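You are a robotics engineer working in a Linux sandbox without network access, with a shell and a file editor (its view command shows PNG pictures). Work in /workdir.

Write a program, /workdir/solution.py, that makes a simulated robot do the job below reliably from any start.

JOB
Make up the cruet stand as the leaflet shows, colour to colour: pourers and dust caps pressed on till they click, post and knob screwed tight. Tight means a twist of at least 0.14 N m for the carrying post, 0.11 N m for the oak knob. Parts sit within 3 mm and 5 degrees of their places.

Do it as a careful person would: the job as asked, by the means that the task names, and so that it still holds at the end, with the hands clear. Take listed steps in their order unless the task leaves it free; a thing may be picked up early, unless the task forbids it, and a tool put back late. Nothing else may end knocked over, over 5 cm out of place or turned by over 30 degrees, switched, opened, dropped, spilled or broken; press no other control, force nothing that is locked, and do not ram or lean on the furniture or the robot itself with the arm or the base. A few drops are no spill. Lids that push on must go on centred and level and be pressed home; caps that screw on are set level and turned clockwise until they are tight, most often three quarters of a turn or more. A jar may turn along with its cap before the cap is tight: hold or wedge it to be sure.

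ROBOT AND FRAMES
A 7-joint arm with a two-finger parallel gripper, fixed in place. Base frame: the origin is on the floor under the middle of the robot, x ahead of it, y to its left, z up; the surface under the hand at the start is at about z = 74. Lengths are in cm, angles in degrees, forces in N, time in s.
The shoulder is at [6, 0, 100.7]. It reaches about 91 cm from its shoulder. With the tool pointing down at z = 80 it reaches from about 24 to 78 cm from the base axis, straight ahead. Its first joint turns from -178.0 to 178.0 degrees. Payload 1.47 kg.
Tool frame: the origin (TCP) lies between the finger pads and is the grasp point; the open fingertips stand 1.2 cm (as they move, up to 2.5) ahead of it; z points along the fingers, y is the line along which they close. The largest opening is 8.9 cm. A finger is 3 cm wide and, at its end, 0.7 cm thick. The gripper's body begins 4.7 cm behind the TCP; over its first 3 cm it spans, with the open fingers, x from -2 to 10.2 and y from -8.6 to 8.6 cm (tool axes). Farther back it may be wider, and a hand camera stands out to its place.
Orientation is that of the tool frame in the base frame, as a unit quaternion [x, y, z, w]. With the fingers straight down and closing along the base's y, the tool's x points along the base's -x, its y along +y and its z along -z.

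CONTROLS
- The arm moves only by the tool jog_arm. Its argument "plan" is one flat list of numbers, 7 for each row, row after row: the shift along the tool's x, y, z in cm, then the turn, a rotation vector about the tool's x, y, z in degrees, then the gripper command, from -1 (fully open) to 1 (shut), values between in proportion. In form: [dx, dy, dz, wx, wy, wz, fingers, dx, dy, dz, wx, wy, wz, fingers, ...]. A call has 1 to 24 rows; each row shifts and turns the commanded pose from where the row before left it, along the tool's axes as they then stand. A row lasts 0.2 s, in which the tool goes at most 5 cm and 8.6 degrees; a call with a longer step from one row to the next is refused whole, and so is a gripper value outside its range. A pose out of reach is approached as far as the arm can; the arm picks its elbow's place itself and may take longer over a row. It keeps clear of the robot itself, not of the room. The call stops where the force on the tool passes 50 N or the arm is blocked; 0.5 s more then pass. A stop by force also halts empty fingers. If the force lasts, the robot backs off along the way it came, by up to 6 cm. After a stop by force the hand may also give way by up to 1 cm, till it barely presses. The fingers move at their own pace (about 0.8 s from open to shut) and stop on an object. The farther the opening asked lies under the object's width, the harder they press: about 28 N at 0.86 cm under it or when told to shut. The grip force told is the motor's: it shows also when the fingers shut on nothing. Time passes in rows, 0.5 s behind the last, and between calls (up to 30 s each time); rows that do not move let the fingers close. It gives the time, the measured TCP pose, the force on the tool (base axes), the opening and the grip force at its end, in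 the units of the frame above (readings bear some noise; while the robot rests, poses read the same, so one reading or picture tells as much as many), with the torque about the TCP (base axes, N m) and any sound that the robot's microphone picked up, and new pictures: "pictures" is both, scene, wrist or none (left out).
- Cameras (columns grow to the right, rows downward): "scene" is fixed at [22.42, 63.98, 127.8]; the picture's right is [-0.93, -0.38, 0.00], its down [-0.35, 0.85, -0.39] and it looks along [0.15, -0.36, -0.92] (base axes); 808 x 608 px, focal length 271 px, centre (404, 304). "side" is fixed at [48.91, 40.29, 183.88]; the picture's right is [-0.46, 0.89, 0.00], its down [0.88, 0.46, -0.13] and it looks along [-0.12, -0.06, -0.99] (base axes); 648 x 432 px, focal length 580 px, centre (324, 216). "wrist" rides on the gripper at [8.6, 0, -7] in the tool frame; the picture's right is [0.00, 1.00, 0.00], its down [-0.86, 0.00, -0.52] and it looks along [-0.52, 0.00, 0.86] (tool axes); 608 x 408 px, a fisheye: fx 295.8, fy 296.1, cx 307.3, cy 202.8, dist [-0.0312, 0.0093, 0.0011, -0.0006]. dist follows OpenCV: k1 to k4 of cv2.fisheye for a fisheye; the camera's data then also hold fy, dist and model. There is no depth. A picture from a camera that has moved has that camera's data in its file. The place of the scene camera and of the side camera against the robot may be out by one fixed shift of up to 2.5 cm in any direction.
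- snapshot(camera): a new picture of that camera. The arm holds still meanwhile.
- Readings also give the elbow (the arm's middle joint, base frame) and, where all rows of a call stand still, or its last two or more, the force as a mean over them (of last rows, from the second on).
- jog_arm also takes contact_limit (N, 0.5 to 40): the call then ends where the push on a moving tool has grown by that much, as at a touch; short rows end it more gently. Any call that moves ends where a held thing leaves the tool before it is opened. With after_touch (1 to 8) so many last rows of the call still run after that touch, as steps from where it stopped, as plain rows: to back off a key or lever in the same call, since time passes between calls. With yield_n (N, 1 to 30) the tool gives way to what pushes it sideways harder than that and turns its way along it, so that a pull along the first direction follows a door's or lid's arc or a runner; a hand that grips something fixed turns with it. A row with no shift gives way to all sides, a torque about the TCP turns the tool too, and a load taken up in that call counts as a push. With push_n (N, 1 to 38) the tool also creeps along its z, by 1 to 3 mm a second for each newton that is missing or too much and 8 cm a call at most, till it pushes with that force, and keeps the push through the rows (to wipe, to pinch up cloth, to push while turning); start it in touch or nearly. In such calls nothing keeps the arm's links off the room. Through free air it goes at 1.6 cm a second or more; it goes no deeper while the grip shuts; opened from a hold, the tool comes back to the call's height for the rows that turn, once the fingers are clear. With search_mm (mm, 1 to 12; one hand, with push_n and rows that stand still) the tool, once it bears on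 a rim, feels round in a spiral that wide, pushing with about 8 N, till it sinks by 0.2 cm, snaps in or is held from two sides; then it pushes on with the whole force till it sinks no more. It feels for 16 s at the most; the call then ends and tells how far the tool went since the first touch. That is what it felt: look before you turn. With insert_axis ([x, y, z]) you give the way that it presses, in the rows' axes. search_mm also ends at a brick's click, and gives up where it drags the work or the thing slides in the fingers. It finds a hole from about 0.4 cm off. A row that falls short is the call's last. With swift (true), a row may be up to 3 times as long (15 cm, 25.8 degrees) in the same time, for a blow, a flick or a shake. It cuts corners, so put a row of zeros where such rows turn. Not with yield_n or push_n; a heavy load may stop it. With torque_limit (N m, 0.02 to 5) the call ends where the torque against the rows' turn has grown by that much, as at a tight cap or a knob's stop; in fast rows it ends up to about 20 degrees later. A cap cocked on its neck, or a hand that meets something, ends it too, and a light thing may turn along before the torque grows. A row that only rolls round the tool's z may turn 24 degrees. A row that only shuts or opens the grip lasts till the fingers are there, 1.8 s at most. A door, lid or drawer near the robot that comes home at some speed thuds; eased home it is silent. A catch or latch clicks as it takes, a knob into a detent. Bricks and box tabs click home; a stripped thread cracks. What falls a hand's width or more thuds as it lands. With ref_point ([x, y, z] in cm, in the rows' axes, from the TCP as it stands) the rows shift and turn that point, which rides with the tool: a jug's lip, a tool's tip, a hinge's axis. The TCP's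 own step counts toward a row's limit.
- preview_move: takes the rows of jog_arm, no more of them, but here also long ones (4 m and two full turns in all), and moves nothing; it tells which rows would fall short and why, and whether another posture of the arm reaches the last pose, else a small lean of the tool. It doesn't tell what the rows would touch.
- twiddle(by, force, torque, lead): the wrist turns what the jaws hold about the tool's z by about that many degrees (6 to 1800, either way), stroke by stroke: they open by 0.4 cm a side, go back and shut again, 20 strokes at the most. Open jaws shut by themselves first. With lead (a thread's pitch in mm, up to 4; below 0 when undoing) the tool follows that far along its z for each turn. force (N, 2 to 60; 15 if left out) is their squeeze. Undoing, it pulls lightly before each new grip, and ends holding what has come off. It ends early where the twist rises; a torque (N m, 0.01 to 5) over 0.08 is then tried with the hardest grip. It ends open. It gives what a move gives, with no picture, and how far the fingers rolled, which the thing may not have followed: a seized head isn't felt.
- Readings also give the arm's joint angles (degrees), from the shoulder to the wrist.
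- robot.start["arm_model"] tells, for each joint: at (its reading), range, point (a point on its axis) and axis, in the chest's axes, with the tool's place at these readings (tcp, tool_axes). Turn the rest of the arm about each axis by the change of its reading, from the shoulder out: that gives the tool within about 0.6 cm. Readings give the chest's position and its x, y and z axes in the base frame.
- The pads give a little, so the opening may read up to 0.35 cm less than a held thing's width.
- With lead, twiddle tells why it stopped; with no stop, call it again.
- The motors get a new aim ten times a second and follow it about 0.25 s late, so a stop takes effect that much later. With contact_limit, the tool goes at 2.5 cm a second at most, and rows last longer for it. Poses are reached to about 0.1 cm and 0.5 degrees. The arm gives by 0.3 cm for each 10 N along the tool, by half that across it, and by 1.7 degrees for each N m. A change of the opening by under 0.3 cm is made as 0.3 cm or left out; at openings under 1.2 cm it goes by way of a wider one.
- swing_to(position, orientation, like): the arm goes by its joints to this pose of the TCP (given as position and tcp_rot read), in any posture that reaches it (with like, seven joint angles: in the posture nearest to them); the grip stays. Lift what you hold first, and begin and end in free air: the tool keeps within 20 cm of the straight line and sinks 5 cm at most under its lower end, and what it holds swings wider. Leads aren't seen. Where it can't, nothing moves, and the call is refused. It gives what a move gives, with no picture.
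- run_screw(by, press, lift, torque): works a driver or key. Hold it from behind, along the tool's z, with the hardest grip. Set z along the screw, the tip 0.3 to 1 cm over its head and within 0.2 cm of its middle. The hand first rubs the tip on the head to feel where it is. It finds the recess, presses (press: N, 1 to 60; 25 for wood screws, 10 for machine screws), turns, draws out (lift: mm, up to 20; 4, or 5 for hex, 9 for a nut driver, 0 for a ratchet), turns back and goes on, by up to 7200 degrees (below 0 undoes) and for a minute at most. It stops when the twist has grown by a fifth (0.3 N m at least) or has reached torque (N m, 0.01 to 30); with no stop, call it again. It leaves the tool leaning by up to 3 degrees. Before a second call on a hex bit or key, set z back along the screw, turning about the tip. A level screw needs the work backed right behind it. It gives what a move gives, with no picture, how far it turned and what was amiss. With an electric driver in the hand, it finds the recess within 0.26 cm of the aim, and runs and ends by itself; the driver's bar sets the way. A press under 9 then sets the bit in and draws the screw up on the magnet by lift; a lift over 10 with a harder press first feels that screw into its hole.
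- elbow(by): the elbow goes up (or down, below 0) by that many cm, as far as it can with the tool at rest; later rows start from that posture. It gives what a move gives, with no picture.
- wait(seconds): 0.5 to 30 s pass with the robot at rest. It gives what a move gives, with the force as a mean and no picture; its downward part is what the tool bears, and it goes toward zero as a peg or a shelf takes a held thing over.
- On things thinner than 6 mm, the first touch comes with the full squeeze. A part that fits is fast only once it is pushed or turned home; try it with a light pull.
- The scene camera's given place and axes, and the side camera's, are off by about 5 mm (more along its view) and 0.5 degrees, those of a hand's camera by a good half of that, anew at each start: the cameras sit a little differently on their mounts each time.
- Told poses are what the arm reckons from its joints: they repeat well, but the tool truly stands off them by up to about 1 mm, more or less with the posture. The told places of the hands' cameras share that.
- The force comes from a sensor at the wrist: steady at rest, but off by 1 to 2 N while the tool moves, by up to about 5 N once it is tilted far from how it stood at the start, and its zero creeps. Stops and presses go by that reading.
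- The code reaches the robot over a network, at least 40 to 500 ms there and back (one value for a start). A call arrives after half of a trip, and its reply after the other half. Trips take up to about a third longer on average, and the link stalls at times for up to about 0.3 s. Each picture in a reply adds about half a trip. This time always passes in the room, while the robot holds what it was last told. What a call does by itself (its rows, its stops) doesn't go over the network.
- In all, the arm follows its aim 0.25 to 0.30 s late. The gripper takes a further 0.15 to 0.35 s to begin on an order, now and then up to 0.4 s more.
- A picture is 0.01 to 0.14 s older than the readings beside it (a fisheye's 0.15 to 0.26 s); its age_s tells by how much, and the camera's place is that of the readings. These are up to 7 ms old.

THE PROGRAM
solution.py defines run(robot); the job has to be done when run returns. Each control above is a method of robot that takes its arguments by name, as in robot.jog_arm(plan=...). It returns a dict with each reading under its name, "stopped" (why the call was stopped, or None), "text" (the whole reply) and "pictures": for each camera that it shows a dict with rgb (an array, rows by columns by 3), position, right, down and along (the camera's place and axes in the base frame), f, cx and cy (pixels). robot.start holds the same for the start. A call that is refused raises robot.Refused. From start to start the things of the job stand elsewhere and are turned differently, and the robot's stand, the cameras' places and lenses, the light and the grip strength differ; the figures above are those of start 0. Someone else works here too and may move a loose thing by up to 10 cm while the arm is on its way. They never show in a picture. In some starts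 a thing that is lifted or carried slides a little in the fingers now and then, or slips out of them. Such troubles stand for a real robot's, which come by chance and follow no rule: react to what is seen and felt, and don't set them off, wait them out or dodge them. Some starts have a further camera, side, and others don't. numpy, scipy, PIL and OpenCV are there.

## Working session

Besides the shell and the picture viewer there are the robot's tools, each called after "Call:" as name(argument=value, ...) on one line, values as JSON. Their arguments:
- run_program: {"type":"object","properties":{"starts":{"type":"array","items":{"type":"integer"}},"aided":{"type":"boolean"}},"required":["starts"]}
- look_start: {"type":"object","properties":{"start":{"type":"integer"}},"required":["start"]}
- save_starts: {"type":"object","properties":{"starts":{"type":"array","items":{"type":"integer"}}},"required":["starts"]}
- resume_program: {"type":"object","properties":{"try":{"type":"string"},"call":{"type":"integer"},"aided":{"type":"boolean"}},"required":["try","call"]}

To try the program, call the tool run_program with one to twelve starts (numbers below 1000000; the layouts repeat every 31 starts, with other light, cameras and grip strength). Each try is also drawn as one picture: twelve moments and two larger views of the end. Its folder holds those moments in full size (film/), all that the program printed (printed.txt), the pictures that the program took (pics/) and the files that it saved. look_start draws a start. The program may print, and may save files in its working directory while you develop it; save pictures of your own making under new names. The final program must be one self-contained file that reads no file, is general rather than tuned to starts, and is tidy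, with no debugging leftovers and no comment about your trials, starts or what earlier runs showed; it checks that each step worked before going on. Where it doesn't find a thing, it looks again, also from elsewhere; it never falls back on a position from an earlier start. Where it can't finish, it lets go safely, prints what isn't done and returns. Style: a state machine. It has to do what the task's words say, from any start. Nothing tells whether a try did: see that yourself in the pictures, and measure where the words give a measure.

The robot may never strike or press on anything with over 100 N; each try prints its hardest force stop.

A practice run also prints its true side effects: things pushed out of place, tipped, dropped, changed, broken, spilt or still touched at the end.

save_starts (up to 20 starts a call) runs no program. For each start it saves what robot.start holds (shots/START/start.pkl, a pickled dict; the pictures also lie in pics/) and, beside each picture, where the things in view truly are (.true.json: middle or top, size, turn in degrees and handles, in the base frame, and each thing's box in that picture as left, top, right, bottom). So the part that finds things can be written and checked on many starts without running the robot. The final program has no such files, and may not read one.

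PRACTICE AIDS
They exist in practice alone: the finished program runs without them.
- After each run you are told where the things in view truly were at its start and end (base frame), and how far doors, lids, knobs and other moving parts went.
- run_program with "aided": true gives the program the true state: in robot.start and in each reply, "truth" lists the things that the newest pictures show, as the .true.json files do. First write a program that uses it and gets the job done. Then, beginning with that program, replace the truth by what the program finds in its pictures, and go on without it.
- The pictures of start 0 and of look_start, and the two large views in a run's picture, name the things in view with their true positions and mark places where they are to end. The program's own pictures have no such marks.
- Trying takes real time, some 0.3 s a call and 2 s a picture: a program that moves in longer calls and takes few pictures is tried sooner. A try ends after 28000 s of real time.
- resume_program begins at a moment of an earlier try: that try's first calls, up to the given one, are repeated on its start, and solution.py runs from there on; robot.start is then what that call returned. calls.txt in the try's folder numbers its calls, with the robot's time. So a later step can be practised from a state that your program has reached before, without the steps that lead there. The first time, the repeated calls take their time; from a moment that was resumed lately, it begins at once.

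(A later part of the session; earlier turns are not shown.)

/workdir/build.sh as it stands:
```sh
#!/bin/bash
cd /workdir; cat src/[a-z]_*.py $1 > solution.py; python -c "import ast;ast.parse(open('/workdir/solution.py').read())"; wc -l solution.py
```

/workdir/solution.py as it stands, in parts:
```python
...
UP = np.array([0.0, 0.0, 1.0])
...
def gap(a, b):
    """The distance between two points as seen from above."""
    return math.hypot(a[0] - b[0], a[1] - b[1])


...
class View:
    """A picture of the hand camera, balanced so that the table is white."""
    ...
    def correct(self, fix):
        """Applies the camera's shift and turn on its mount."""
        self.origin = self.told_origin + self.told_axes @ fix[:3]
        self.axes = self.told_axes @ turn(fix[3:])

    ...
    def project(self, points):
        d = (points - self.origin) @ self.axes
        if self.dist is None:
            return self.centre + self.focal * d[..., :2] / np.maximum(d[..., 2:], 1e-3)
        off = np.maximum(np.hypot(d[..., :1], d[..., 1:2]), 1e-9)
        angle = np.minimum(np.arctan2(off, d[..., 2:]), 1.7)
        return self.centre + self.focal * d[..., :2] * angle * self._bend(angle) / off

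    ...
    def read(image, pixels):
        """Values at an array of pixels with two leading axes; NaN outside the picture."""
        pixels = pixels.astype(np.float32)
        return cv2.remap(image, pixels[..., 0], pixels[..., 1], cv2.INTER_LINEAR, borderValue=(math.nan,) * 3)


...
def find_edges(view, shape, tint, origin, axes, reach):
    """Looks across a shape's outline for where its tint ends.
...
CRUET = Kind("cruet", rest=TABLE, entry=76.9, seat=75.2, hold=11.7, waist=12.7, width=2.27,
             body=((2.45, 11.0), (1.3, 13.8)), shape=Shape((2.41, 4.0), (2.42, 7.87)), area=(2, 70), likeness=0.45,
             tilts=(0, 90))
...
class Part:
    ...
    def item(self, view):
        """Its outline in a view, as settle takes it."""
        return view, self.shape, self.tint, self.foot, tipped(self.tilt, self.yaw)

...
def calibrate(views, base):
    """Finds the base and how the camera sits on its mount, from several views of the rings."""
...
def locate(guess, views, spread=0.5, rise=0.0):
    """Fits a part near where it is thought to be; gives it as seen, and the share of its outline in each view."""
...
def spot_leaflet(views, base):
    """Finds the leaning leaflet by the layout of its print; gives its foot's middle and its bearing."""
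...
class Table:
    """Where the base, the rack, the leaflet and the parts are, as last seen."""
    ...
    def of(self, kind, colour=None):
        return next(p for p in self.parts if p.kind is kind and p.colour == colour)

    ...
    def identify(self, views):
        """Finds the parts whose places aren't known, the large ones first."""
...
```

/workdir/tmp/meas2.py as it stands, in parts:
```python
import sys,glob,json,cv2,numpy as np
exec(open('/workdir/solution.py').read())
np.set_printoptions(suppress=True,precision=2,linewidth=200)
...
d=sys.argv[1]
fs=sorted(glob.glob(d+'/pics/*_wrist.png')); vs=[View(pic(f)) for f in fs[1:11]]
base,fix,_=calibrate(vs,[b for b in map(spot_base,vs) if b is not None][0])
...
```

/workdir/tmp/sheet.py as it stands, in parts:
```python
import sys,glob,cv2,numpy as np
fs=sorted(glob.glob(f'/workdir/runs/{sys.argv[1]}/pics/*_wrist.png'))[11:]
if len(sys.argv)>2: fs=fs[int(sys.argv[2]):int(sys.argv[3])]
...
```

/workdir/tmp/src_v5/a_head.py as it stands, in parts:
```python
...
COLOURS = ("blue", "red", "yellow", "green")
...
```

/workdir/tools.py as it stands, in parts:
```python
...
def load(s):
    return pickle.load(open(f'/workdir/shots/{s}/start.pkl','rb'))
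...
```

```bash
cd /workdir && cat > tmp/bl.py <<'EOF'
import sys,glob,json,cv2,numpy as np
exec(open('/workdir/solution.py').read())
np.set_printoptions(suppress=True,precision=2,linewidth=200)
def pic(f):
    d=json.load(open(f[:-4]+'.json')); d['rgb']=cv2.imread(f)[...,::-1]; return d
for name,ids in (('054_start130',(93,94,95,105,106,120,121,134,135,136,150,151,165)),('054_start123',(86,95,96,106,108,118))):
    d='/workdir/runs/'+name
    fs=sorted(glob.glob(d+'/pics/*_wrist.png')); vs=[View(pic(f)) for f in fs[1:11]]
    g=[b for b in map(spot_base,vs) if b is not None][0]
    base,fix,_=calibrate(vs,g)
    for v in vs: v.correct(fix)
    T=Table(); T.base=base; T.leaflet=spot_leaflet(vs[:3],base); T.identify(vs)
    p=T.of(CRUET,'blue'); print(name,p.foot)
    tiles=[]
    for i in ids:
        P=pic(f'{d}/pics/{i:03d}_wrist.png'); v=View(P,fix)
        s,f=locate(p,[v],0.4)
        print(i,'eye',v.origin-p.foot,'gap %.1f'%gap(v.origin,p.foot),'found',f,s.foot-p.foot)
        c=v.project(p.foot+6*UP).astype(int)
        im=np.ascontiguousarray(P['rgb'][...,::-1]); im=cv2.copyMakeBorder(im,60,60,60,60,0)
        t=cv2.resize(im[c[1]+10:c[1]+110,c[0]+10:c[0]+110],None,fx=3,fy=3,interpolation=cv2.INTER_CUBIC)
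        pts,nn,e,tr=find_edges(*s.item(v),2)
        for q,ok in zip(v.project(pts+s.foot),tr):
            cv2.circle(t,tuple(((q-c+50+0.33)*3).astype(int)),1,(0,255,0) if ok else (0,0,255),-1)
        cv2.putText(t,f'{i} {f[0]:.2f}',(4,16),0,0.6,(0,0,255),2); tiles.append(t)
    while len(tiles)%6: tiles.append(tiles[0]*0)
    cv2.imwrite(f'/workdir/tmp/bl_{name[-3:]}.png',np.vstack([np.hstack(tiles[i:i+6]) for i in range(0,len(tiles),6)]))
cv2.imwrite('/workdir/tmp/bl.png',np.vstack([cv2.imread('/workdir/tmp/bl_130.png'),cv2.imread('/workdir/tmp/bl_123.png')]))
EOF
./p tmp/bl.py
```

```text
054_start130 [-15.59  29.06  74.  ]
93 eye [ 2.21  6.38 33.11] gap 6.8 found [0.42] [0.02 0.05 0.  ]
94 eye [ 1.86  5.58 34.34] gap 5.9 found [0.17] [0.03 0.06 0.  ]
95 eye [11.98 -1.82 34.28] gap 12.1 found [0.67] [0.02 0.07 0.  ]
105 eye [ 1.8   5.49 34.25] gap 5.8 found [0.07] [0.01 0.18 0.  ]
106 eye [11.94 -1.66 34.38] gap 12.1 found [0.64] [-0.04  0.19  0.  ]
120 eye [ 1.73  5.93 34.33] gap 6.2 found [0.16] [0.03 0.23 0.  ]
121 eye [11.89 -1.74 34.33] gap 12.0 found [0.67] [-0.03  0.23  0.  ]
134 eye [ 2.27  6.64 33.24] gap 7.0 found [0.43] [0.02 0.24 0.  ]
135 eye [ 1.74  5.74 34.23] gap 6.0 found [0.19] [0.04 0.2  0.  ]
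136 eye [11.96 -1.72 34.25] gap 12.1 found [0.62] [-0.04  0.2   0.  ]
150 eye [ 1.77  5.72 34.46] gap 6.0 found [0.12] [0.03 0.24 0.  ]
151 eye [11.98 -1.67 34.28] gap 12.1 found [0.65] [-0.05  0.18  0.  ]
165 eye [ 2.21  6.69 32.99] gap 7.1 found [0.47] [-0.03  0.22  0.  ]
054_start123 [50.35 63.59 74.  ]
86 eye [-3.67 -5.7  33.8 ] gap 6.8 found [0.57] [ 0.04 -0.13  0.  ]
95 eye [ 0.82 -5.75 38.23] gap 5.8 found [0.] [0. 0. 0.]
96 eye [-5.62 -1.58 34.23] gap 5.8 found [0.56] [ 0.36 -0.39  0.  ]
106 eye [ 1.06 -6.12 38.14] gap 6.2 found [0.27] [ 0.19 -0.35  0.  ]
108 eye [-5.23 -1.83 34.18] gap 5.5 found [0.49] [ 0.38 -0.35  0.  ]
118 eye [-3.25 -5.97 33.64] gap 6.8 found [0.56] [ 0.44 -0.46  0.  ]
```

View /workdir/tmp/bl.png

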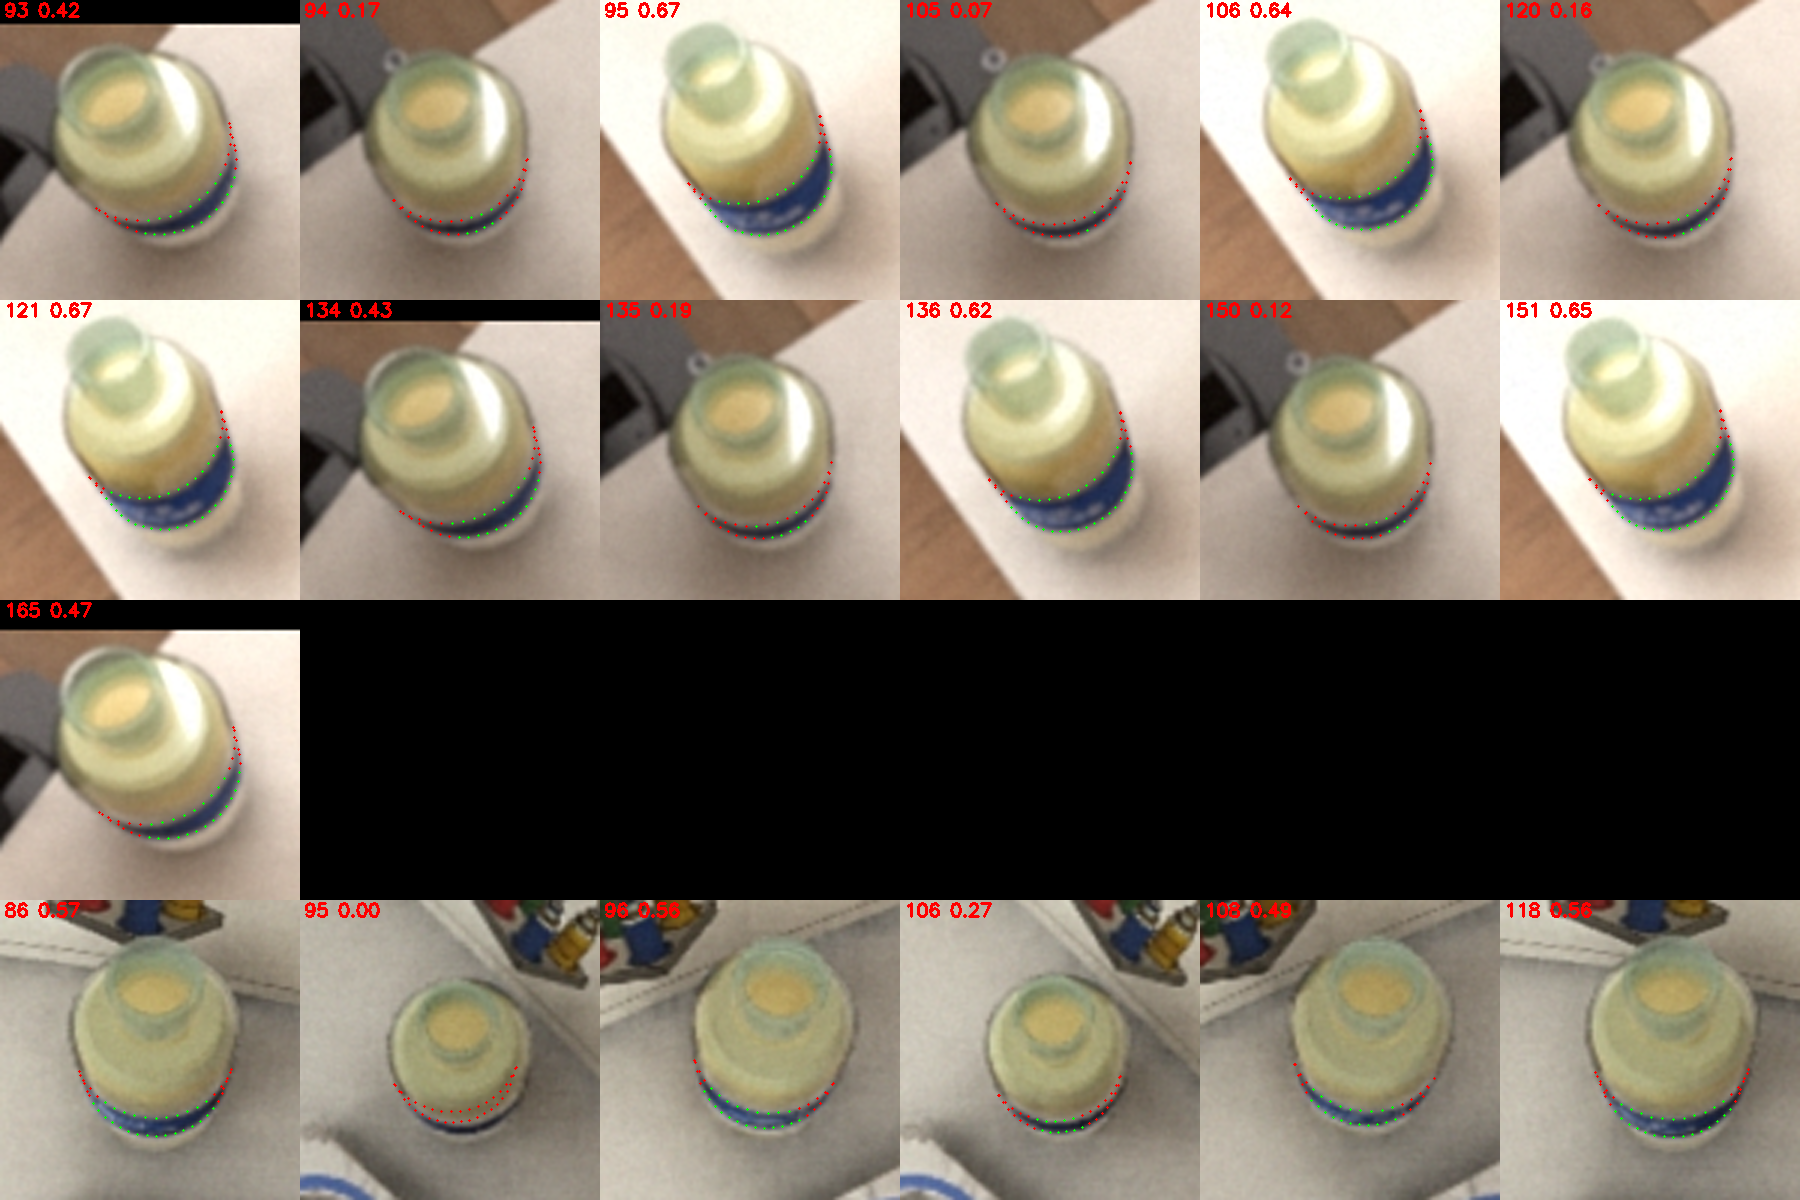

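```bash
cd /workdir && sed -n 90,112p runs/054_start130/calls.txt; echo; sed -n 84,100p runs/054_start123/calls.txt; tail -3 runs/054_start123/calls.txt; cat resume.py; cat tmp/stop.py | head -30
```

```text
90 338.1 s jog_arm
91 340.0 s jog_arm
92 342.5 s jog_arm
93 344.8 s jog_arm
94 346.9 s jog_arm
95 352.0 s jog_arm
96 354.7 s swing_to
97 360.2 s jog_arm
98 362.0 s jog_arm
99 365.6 s jog_arm
100 375.3 s jog_arm
101 377.1 s swing_to
102 379.6 s jog_arm
103 382.1 s jog_arm
104 384.0 s jog_arm
105 386.4 s jog_arm
106 388.8 s jog_arm
107 390.9 s jog_arm
108 395.8 s jog_arm
109 398.1 s swing_to
110 403.6 s jog_arm
111 405.9 s jog_arm
112 409.5 s jog_arm

84 351.4 s jog_arm
85 355.2 s jog_arm
86 357.3 s swing_to
87 359.8 s jog_arm
88 362.8 s jog_arm
89 365.1 s jog_arm
90 367.8 s jog_arm
91 370.5 s jog_arm
92 373.0 s jog_arm
93 379.7 s jog_arm
94 382.1 s jog_arm
95 385.8 s jog_arm
96 387.6 s jog_arm
97 388.9 s jog_arm
98 393.6 s jog_arm
99 396.5 s jog_arm
100 398.3 s jog_arm
334 1085.6 s jog_arm
335 1087.5 s jog_arm
336 1090.2 s jog_arm
"""resume.py TRY TIME [state] [extra.py] : builds solution.py that carries on from the state saved at that time"""
import sys,pickle,base64,subprocess
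r,t=sys.argv[1],float(sys.argv[2])
S=[s for s in pickle.load(open(f'runs/{r}/states.pkl','rb')) if abs(s['time']-t)<0.06][0]
if len(sys.argv)>3 and sys.argv[3]!='-': S['next']=sys.argv[3]
call=[l.split()[0] for l in open(f'runs/{r}/calls.txt') if l[0].isdigit() and abs(float(l.split()[1])-t)<0.06][-1]
subprocess.run(['./build.sh',' '.join(['dbg.py']+sys.argv[4:])])
open('solution.py','a').write(f'''
def _survey(self):
    import base64
    return _load(self,_pk.loads(base64.b64decode({base64.b64encode(pickle.dumps(S))!r})))
Job.survey=_survey
''')
print('call',call,'next',S['next'])

_ch=Job.carry
def _c2(self): raise Trouble('enough')
_c2.__name__='carry'; Job.carry=_c2
```

```bash
cd /workdir && cat runs/054_start130/pics/095_wrist.json; echo; awk 'NR>=60 && NR<=150{printf "%s:%s:%s  ", $1,$2,substr($4,1,3)}' runs/054_start130/calls.txt; echo; echo;  awk 'NR>=60 && NR<=115{printf "%s:%s:%s  ", $1,$2,substr($4,1,3)}' runs/054_start123/calls.txt; echo; cat dbg.py
```

```text
{"position": [-3.43, 27.08, 108.13], "right": [0.5875, 0.8092, 0.0031], "down": [0.8091, -0.5874, 0.0186], "along": [0.0169, -0.0085, -0.9998], "f": 295.8, "cx": 307.3, "cy": 202.8, "fy": 296.1, "dist": [-0.0312, 0.0093, 0.0011, -0.0006], "model": "fisheye", "age_s": 0.173}
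60:249.8:jog  61:253.9:jog  62:257.6:jog  63:258.6:jog  64:259.6:jog  65:261.1:jog  66:262.1:jog  67:267.2:jog  68:268.9:jog  69:269.9:jog  70:270.9:jog  71:275.9:jog  72:277.1:jog  73:278.8:jog  74:284.6:jog  75:285.9:jog  76:288.2:jog  77:291.8:jog  78:302.7:jog  79:306.1:jog  80:307.6:jog  81:308.8:jog  82:310.0:jog  83:311.4:jog  84:313.0:jog  85:315.4:jog  86:319.0:jog  87:330.0:jog  88:333.8:swi  89:335.8:jog  90:338.1:jog  91:340.0:jog  92:342.5:jog  93:344.8:jog  94:346.9:jog  95:352.0:jog  96:354.7:swi  97:360.2:jog  98:362.0:jog  99:365.6:jog  100:375.3:jog  101:377.1:swi  102:379.6:jog  103:382.1:jog  104:384.0:jog  105:386.4:jog  106:388.8:jog  107:390.9:jog  108:395.8:jog  109:398.1:swi  110:403.6:jog  111:405.9:jog  112:409.5:jog  113:418.3:jog  114:420.2:swi  115:422.4:jog  116:424.7:jog  117:426.6:jog  118:429.1:jog  119:431.4:jog  120:433.5:jog  121:438.4:jog  122:441.0:swi  123:446.6:jog  124:449.2:jog  125:452.8:jog  126:462.6:jog  127:464.4:swi  128:466.7:jog  129:468.9:jog  130:470.8:jog  131:473.3:jog  132:475.6:jog  133:477.7:jog  134:483.1:jog  135:485.7:swi  136:491.2:jog  137:492.0:jog  138:493.9:jog  139:497.3:jog  140:498.7:jog  141:499.7:jog  142:505.1:jog  143:506.8:jog  144:507.8:jog  145:512.8:jog  146:514.0:jog  147:515.6:jog  148:519.1:jog  149:521.1:swi  150:524.2:jog  

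60:285.7:jog  61:287.9:jog  62:293.1:jog  63:294.6:jog  64:296.8:jog  65:300.0:jog  66:302.3:jog  67:306.0:jog  68:307.8:jog  69:309.1:jog  70:309.8:jog  71:311.5:jog  72:313.4:jog  73:316.5:jog  74:320.5:jog  75:324.2:jog  76:325.7:swi  77:328.2:jog  78:330.9:jog  79:333.2:jog  80:335.9:jog  81:338.6:jog  82:341.1:jog  83:347.5:jog  84:351.4:jog  85:355.2:jog  86:357.3:swi  87:359.8:jog  88:362.8:jog  89:365.1:jog  90:367.8:jog  91:370.5:jog  92:373.0:jog  93:379.7:jog  94:382.1:jog  95:385.8:jog  96:387.6:jog  97:388.9:jog  98:393.6:jog  99:396.5:jog  100:398.3:jog  101:399.6:jog  102:405.0:jog  103:406.7:jog  104:408.6:jog  105:414.6:jog  106:420.0:jog  107:425.3:jog  108:429.3:jog  109:430.7:jog  110:432.9:jog  111:434.2:jog  112:438.4:jog  113:440.5:jog  114:441.8:jog  115:447.2:jog  


import pickle as _pk
np.set_printoptions(suppress=True,linewidth=200,precision=2)
_L=open('log.txt','w')
def _P(*x): _L.write(' '.join(str(v) for v in x)+'\n'); _L.flush()
_CR={'green':'olive','blue':'rice','red':'wine','yellow':'sunflower'}
_KINDS={k.name:k for k in (POST,CRUET,COLLAR,POURER,CAP,KNOB)}
def _truth(job,p,near,up=UP):
    T=job.arm.reply.get('truth') or []
    key={'post':'carrying post','cruet':f"{_CR.get(p.colour)}",'collar':'collar','pourer':f'{p.colour} pourer','cap':f'{p.colour} dust cap','knob':'oak knob'}[p.kind.name]
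    L=[t for t in T if key in t['name']]
    if not L or near is None: return ''
    c=near+p.kind.length/2*up
    t=min(L,key=lambda t:np.linalg.norm(t['centre']-c))
    d=np.array(t['centre'])-c; tilt=np.degrees(np.arccos(np.clip(up[2],-1,1)))
    return f"err {d} tilt {t['tilt']}"+(' !!' if abs(d).max()>0.3 or abs(t['tilt']-tilt)>3 else '')
_S=[]
def _dump(job,n):
    t=job.table; P=t.parts; ix=lambda p: None if p is None else P.index(p)
    plain=lambda d:{k:v for k,v in d.items() if isinstance(v,(int,float,str,bool,tuple,np.ndarray,np.floating,np.bool_,type(None)))}
    g=lambda x: x and dict(plain(vars(x)),kind=x.kind.name)
    _S.append(dict(time=job.arm.reply['time'],next=n.__name__ if n else None,table=dict(plain(vars(t)),homes=list(t.homes)),held=ix(t.held),part=ix(job.part),
        parts=[plain(vars(p)) for p in P],job=dict(plain(vars(job)),offsets=dict(job.offsets)),grip=g(job.grip),pick=job.pick and dict(plain(vars(job.pick)),grip=g(job.pick.grip)),
        barred=job.planner.barred,arm=dict(elbow_right=job.arm.elbow_right,fix=job.arm.fix,fingers=job.arm.fingers,heard=job.arm.heard),
        tries={(ix(k[0]),k[1]):v for k,v in job.tries.items()}))
    _pk.dump(_S,open('states.pkl','wb'))
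def _load(self,S):
    t=self.table; P=t.parts; ob=lambda i: None if i is None else P[i]
    g=lambda d: d and Grip(**dict(d,kind=_KINDS[d['kind']]))
    vars(t).update(S['table']); vars(self).update(S['job']); vars(self.arm).update(S['arm'])
    for p,d in zip(P,S['parts']): vars(p).update(d)
    t.held=ob(S['held']); self.part=ob(S['part']); self.grip=g(S['grip']); self.planner.barred=S['barred']
    self.pick=S['pick'] and Pick(**dict(S['pick'],grip=g(S['pick']['grip'])))
    self.tries=Counter({(ob(k[0]),k[1]):v for k,v in S['tries'].items()})
    return getattr(self,S['next'])
_NOTE=[]; _LAST=[None]
_settle=settle
def settle(*a,**k):
    _LAST[0]=_settle(*a,**k); return _LAST[0]
def _spy(name,show):
    f=getattr(Job,name)
    def g(self,*a,**k):
        _LAST[0]=None; r=f(self,*a,**k)
        if _LAST[0]: _NOTE.append(f"<{name} {show(self,_LAST[0][0])} {_LAST[0][1]}{'' if r else ' !!'}>")
        return r
    setattr(Job,name,g)
_spy('see_held',lambda j,v:v); _spy('sits',lambda j,v:v[:3]-j.part.waist)
def _wrap(name):
    f=getattr(Job,name)
    def g(self):
        import time as _t
        t0=_t.process_time()
        try: n=f(self)
        except BaseException as e:
            _dump(self,self.slipped if isinstance(e,Slipped) else getattr(self,name)); _P(f"t{self.arm.reply['time']:.1f}",name,self.part,'EXC !!',repr(e),self.arm.pose,self.arm.reply['ft_force'],self.arm.width,*_NOTE); _NOTE.clear(); raise
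        a=self.arm; p=self.part; x=''
        if name=='survey': x=f'fix {a.fix} base {self.table.base} missing {[str(q) for q in self.table.parts if q.foot is None]}'
        if name=='approach': x=f'pitch {self.pick.grip.pitch-self.pick.grip.tilt} twist {self.pick.twist:.0f} cost {self.pick.cost:.1f} '
        if name in('approach','inspect','search','park','slipped') and p.foot is not None and not self.table.held: x+=f'foot {p.foot} '+(f'T{p.tilt} Y{wrap(p.yaw):.0f} ' if p.tilt else '')+_truth(self,p,p.foot,p.up)
        if name in('take','carry','insert','press','slipped') and self.table.held: x=f'w {a.width} g {a.reply["gripper_force"]} F {a.reply["ft_force"]} foot {self.held_foot()} '+_truth(self,p,self.held_foot(),a.axes@self.grip.up)
        if name=='carry' and n.__name__=='insert': x+=f' aim {(self.target-self.table.place_for(p))[:2]} tw {self.twist} P {self.grip.pitch:.0f}'
        if name=='push': x+=f' F {a.reply["ft_force"]} z {a.position[2]}'
        if name=='check': x=_truth(self,p,self.table.place_for(p))
        if name!='choose' or n.__name__!='approach': _P(f"t{a.reply['time']:.1f} {name}>{n.__name__ if n else None} {p} q3 {a.joints[2]:.0f} n{_N[0]} cpu{_t.process_time()-t0:.0f}",x,*_NOTE); _NOTE.clear()
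        _N[0]=0
        _dump(self,n)
        return n
    g.__name__=name; setattr(Job,name,g)
_names=list(vars(Job))
for _n in _names[_names.index('survey'):]:
    if callable(getattr(Job,_n)) and _n[0]!='_': _wrap(_n)
_N=[0,0]
_take=Arm.take
def _t(self,reply):
    _N[0]+=1
    s=str(reply.get('stopped') or '')
    if 'force on the tool changed' in s: _NOTE.append(f"<touch z{reply['position'][2]}>")
    elif s: _NOTE.append(f"<{'' if 'torque asked' in s else '!! '}{s[:110]} {reply['position']} {reply['ft_force']}>")
    if 'out of reach' in reply['text']: _NOTE.append('<!! short '+reply['text'].split('out of reach')[1][36:120].split('\n')[0]+'>')
    if _N[1]==0: _pk.dump({k:v for k,v in reply.items() if k in('position','tcp_rot')},open('start.pkl','wb')); _N[1]=1
    if reply.get('fingers rolled') is not None: _NOTE.append(f"<rolled {reply['fingers rolled']} z{reply['position'][2]}>")
    if reply.get('heard'): _NOTE.append(f"<{reply['heard']}{'' if reply['heard']=='snap' else ' !!'} F{reply['ft_force'][2]} z{reply['position'][2]}>")
    return _take(self,reply)
Arm.take=_t
```

```bash
cd /workdir && cat > solution.py <<'EOF'
def run(robot):
    s = robot.start
    print({k: s.get(k) for k in ("time", "position", "width", "gripper_force", "ft_force", "stopped", "heard")})
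    print(s["text"][:600])
EOF
```

```text
(no output)
```

Call:
resume_program(try="054_start123", call=70)

```text
start 123: the program ran to its end; ended at 310 s after 0 calls; force stops 0; side effects: none; picture: runs/055_start123/film.png
truly, at the start (base frame, cm): marble cruet base middle [45.0, 49.3, 76.1], turned 138.0 degrees; olive oil cruet middle [17.6, 67.0, 80.9], turned -35.0 degrees; cork drip collar middle [26.8, 46.2, 74.5], turned -30.0 degrees; sunflower oil cruet middle [30.2, 65.0, 80.9], turned 17.0 degrees; cork drip collar middle [62.3, 23.8, 74.5], turned -143.0 degrees; wine vinegar cruet middle [15.7, 53.8, 80.9], turned 71.0 degrees; cork drip collar middle [53.6, 12.5, 74.5], turned -146.0 degrees; rice vinegar cruet middle [50.3, 63.6, 80.9], turned -63.0 degrees; cork drip collar middle [58.8, 6.6, 74.5], turned 127.0 degrees; carrying post middle [71.2, 26.0, 84.7], turned -140.0 degrees; green pourer middle [62.0, 36.9, 79.0], turned -50.0 degrees; green dust cap middle [83.3, 27.0, 74.9], turned 79.0 degrees; yellow pourer middle [67.8, 30.0, 79.0], turned -50.0 degrees; yellow dust cap middle [44.8, 20.8, 74.9], turned 96.0 degrees; red pourer middle [59.1, 40.3, 79.0], turned -50.0 degrees; red dust cap middle [56.4, 17.7, 74.9], turned -46.0 degrees
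truly, at the end (base frame, cm): marble cruet base middle [45.0, 49.3, 76.1], turned 138.0 degrees; olive oil cruet middle [45.4, 42.7, 82.1], turned -71.0 degrees; cork drip collar middle [26.8, 46.2, 74.5], turned -30.0 degrees; sunflower oil cruet middle [38.4, 49.0, 82.1], turned -6.0 degrees; cork drip collar middle [62.3, 23.8, 74.5], turned -143.0 degrees; wine vinegar cruet middle [51.7, 49.7, 82.1], turned 18.0 degrees; cork drip collar middle [53.6, 12.5, 74.5], turned -146.0 degrees; rice vinegar cruet middle [50.7, 63.2, 80.9], turned -60.0 degrees; cork drip collar middle [58.8, 6.6, 74.5], turned 127.0 degrees; carrying post middle [45.0, 49.3, 87.0], turned -104.0 degrees; green pourer middle [62.0, 36.9, 79.0], turned -50.0 degrees; green dust cap middle [83.3, 27.0, 74.9], turned 79.0 degrees; yellow pourer middle [67.8, 30.0, 79.0], turned -50.0 degrees; yellow dust cap middle [44.8, 20.8, 74.9], turned 96.0 degrees; red pourer middle [59.1, 40.3, 79.0], turned -50.0 degrees; red dust cap middle [56.4, 17.7, 74.9], turned -46.0 degrees
{'time': 309.8, 'position': [49.92, 62.93, 90.64], 'width': 0.0, 'gripper_force': 19.5, 'ft_force': [-0.7, 0.2, 2.4], 'stopped': 'stopped in row 1: the held thing left the tool; the commanded pose is now the measured one', 'heard': None}
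time: 309.8
position: [49.92, 62.93, 90.64]
tcp_rot: [0.873, 0.456, 0.154, -0.081]
ft_force: [-0.7, 0.2, 2.4]
mean force: [-0.54, 0.16, 2.15]
torque: [0.02, 0.0, -0.02]
width: 0.0
gripper_force: 19.5
joint angles: [46.1, 52.9, 16.9, 56.4, -16.5, 52.7, 6.9]
elbow: [23.2, 20.11, 114.4]
joints allow a turn about the tool's z of: [180.0, -190.0]
chest position: [0.01, -0.01, 100.69]
chest axes: [[1.0, 0.0, 0.0], [0.0, 1.0, 0.0], [0.0, 0.0, 1.0]]
stopped in row 1: the held thing left the tool; the commanded pose is now the measured one
```

Call:
resume_program(try="054_start130", call=82)

```text
start 130: the program ran to its end; ended at 310 s after 0 calls; force stops 0; side effects: none; picture: runs/056_start130/film.png
truly, at the start (base frame, cm): marble cruet base middle [4.0, 44.7, 76.1], turned -81.0 degrees; olive oil cruet middle [-35.2, 55.5, 80.9], turned -106.0 degrees; cork drip collar middle [26.1, 29.5, 74.5], turned -179.0 degrees; sunflower oil cruet middle [-14.8, 59.6, 80.9], turned -13.0 degrees; cork drip collar middle [33.2, 36.4, 74.5], turned -112.0 degrees; wine vinegar cruet middle [-11.1, 41.8, 80.9], turned 51.0 degrees; cork drip collar middle [52.6, 57.6, 74.5], turned 126.0 degrees; rice vinegar cruet middle [-15.5, 29.2, 80.9], turned 47.0 degrees; cork drip collar middle [42.6, 43.7, 74.5], turned -122.0 degrees; carrying post middle [44.6, 56.6, 84.7], turned -92.0 degrees; green pourer middle [30.3, 57.1, 79.0], turned -2.0 degrees; green dust cap middle [50.0, 32.8, 74.9], turned 84.0 degrees; yellow pourer middle [39.3, 56.8, 79.0], turned -2.0 degrees; yellow dust cap middle [3.3, 31.8, 74.9], turned -62.0 degrees; red pourer middle [25.8, 57.3, 79.0], turned -2.0 degrees; red dust cap middle [22.2, 34.0, 74.9], turned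 92.0 degrees
truly, at the end (base frame, cm): marble cruet base middle [4.0, 44.6, 76.1], turned -81.0 degrees; olive oil cruet middle [7.8, 50.0, 82.1], turned -158.0 degrees; cork drip collar middle [26.1, 29.5, 74.5], turned -179.0 degrees; sunflower oil cruet middle [9.2, 40.7, 82.1], turned -37.0 degrees; cork drip collar middle [33.2, 36.4, 74.5], turned -112.0 degrees; wine vinegar cruet middle [-1.4, 48.6, 82.1], turned 38.0 degrees; cork drip collar middle [52.6, 57.6, 74.5], turned 126.0 degrees; rice vinegar cruet middle [-15.6, 29.4, 80.9], turned 46.0 degrees; cork drip collar middle [42.6, 43.7, 74.5], turned -122.0 degrees; carrying post middle [4.0, 44.6, 87.0], turned -52.0 degrees; green pourer middle [30.3, 57.1, 79.0], turned -2.0 degrees; green dust cap middle [50.0, 32.8, 74.9], turned 84.0 degrees; yellow pourer middle [39.3, 56.8, 79.0], turned -2.0 degrees; yellow dust cap middle [3.3, 31.8, 74.9], turned -62.0 degrees; red pourer middle [25.8, 57.3, 79.0], turned -2.0 degrees; red dust cap middle [22.2, 34.0, 74.9], turned 92.0 degrees
{'time': 310.0, 'position': [-15.39, 29.44, 90.55], 'width': 0.0, 'gripper_force': 17.8, 'ft_force': [0.4, 0.6, 0.7], 'stopped': None, 'heard': None}
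time: 310.0
position: [-15.39, 29.44, 90.55]
tcp_rot: [-0.466, 0.879, -0.047, -0.09]
ft_force: [0.4, 0.6, 0.7]
mean force: [0.46, 0.49, 0.63]
torque: [-0.08, 0.02, -0.01]
width: 0.0
gripper_force: 17.8
joint angles: [15.8, 38.4, 110.2, 138.8, -27.6, 62.6, -89.7]
elbow: [20.81, 9.31, 124.8]
joints allow a turn about the tool's z of: [290.0, -110.0]
chest position: [-0.01, -0.02, 100.69]
chest axes: [[1.0, 0.0, 0.0], [0.0, 1.0, 0.0], [0.0, 0.0, 1.0]]
```

```bash
cd /workdir && cp tmp/final_v2.py solution.py; ls runs | tail -3
```

```text
054_start130
055_start123
056_start130
```

```bash
cd /workdir && cat > tmp/bl2.py <<'EOF'
import sys,glob,json,cv2,numpy as np,pickle
exec(open('/workdir/solution.py').read())
from multiprocessing import Pool
def pic(f):
    d=json.load(open(f[:-4]+'.json')); d['rgb']=cv2.imread(f)[...,::-1]; return d
def one(d):
    fs=sorted(glob.glob(d+'/pics/*_wrist.png')); vs=[View(pic(f)) for f in fs[1:11]]
    g=[b for b in map(spot_base,vs) if b is not None][0]
    base,fix,_=calibrate(vs,g)
    for v in vs: v.correct(fix)
    T=Table(); T.base=base; T.leaflet=spot_leaflet(vs[:3],base); T.identify(vs)
    out=[]
    vs+= [View(pic(f),fix) for f in fs[11:26]]
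    for c in COLOURS:
        p=T.of(CRUET,c)
        if p.foot is None: continue
        rows=[]
        for i,v in enumerate(vs):
            m=p.foot+6*UP; px=v.project(m)
            if not (40<px[0]<568 and 30<px[1]<240): continue
            s,f=locate(p,[v],0.4)
            rows.append((c,d[-3:],i,gap(v.origin,m),v.origin[2]-m[2],f[0],gap(s.foot,p.foot)))
        last=max([r[2] for r in rows if r[5]>0.4],default=0)
        out+=[r for r in rows if r[2]<=last]
    return out
if __name__=='__main__':
    R=sum(Pool(4).map(one,sorted(glob.glob('/workdir/runs/05[34]_*')+glob.glob('/workdir/runs/042_*'))),[])
    pickle.dump(R,open('/workdir/tmp/bl2.pkl','wb'))
    for c in COLOURS:
        a=np.array([r[3:] for r in R if r[0]==c]); ra=a[:,0]/a[:,1]
        print(c)
        for lo,hi in ((0,.2),(.2,.25),(.25,.3),(.3,.35),(.35,.4),(.4,.5),(.5,.7),(.7,1),(1,3)):
            s=a[(ra>=lo)&(ra<hi)]
            if len(s): print(f'  {lo}-{hi} n{len(s)} found pct10/50 {np.percentile(s[:,2],10):.2f} {np.median(s[:,2]):.2f} min {s[:,2].min():.2f}  err med {np.median(s[:,3]):.2f}')
EOF
nproc; time ./p tmp/bl2.py
```

```text
2
blue
  0-0.2 n14 found pct10/50 0.00 0.00 min 0.00  err med 0.00
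  0.2-0.25 n7 found pct10/50 0.23 0.56 min 0.17  err med 0.07
  0.25-0.3 n9 found pct10/50 0.47 0.55 min 0.47  err med 0.04
  0.3-0.35 n7 found pct10/50 0.54 0.60 min 0.50  err med 0.08
  0.35-0.4 n24 found pct10/50 0.53 0.66 min 0.47  err med 0.05
  0.4-0.5 n30 found pct10/50 0.61 0.68 min 0.53  err med 0.07
  0.5-0.7 n37 found pct10/50 0.60 0.67 min 0.57  err med 0.04
  0.7-1 n82 found pct10/50 0.60 0.72 min 0.31  err med 0.04
  1-3 n62 found pct10/50 0.65 0.74 min 0.34  err med 0.04
red
  0-0.2 n14 found pct10/50 0.00 0.14 min 0.00  err med 0.01
  0.2-0.25 n7 found pct10/50 0.52 0.60 min 0.48  err med 0.03
  0.25-0.3 n13 found pct10/50 0.62 0.68 min 0.59  err med 0.07
  0.3-0.35 n2 found pct10/50 0.69 0.70 min 0.69  err med 0.02
  0.35-0.4 n15 found pct10/50 0.69 0.75 min 0.66  err med 0.05
  0.4-0.5 n44 found pct10/50 0.71 0.77 min 0.67  err med 0.04
  0.5-0.7 n48 found pct10/50 0.68 0.74 min 0.63  err med 0.04
  0.7-1 n71 found pct10/50 0.70 0.75 min 0.45  err med 0.05
  1-3 n61 found pct10/50 0.66 0.75 min 0.54  err med 0.04
yellow
  0-0.2 n16 found pct10/50 0.00 0.21 min 0.00  err med 0.03
  0.2-0.25 n6 found pct10/50 0.58 0.63 min 0.54  err med 0.02
  0.25-0.3 n6 found pct10/50 0.67 0.74 min 0.63  err med 0.31
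  0.3-0.35 n9 found pct10/50 0.63 0.68 min 0.57  err med 0.02
  0.35-0.4 n16 found pct10/50 0.64 0.74 min 0.58  err med 0.04
  0.4-0.5 n34 found pct10/50 0.65 0.74 min 0.61  err med 0.05
  0.5-0.7 n30 found pct10/50 0.61 0.73 min 0.56  err med 0.04
  0.7-1 n47 found pct10/50 0.55 0.63 min 0.51  err med 0.04
  1-3 n60 found pct10/50 0.49 0.59 min 0.41  err med 0.05
green
  0-0.2 n8 found pct10/50 0.00 0.00 min 0.00  err med 0.00
  0.2-0.25 n6 found pct10/50 0.20 0.40 min 0.19  err med 0.06
  0.25-0.3 n8 found pct10/50 0.43 0.60 min 0.31  err med 0.08
  0.3-0.35 n6 found pct10/50 0.58 0.61 min 0.57  err med 0.04
  0.35-0.4 n17 found pct10/50 0.55 0.63 min 0.45  err med 0.06
  0.4-0.5 n28 found pct10/50 0.55 0.64 min 0.48  err med 0.05
  0.5-0.7 n32 found pct10/50 0.65 0.70 min 0.62  err med 0.05
  0.7-1 n68 found pct10/50 0.66 0.73 min 0.54  err med 0.05
  1-3 n72 found pct10/50 0.66 0.76 min 0.32  err med 0.05
real	4m3.771s
user	7m49.888s
sys	0m4.969s
```

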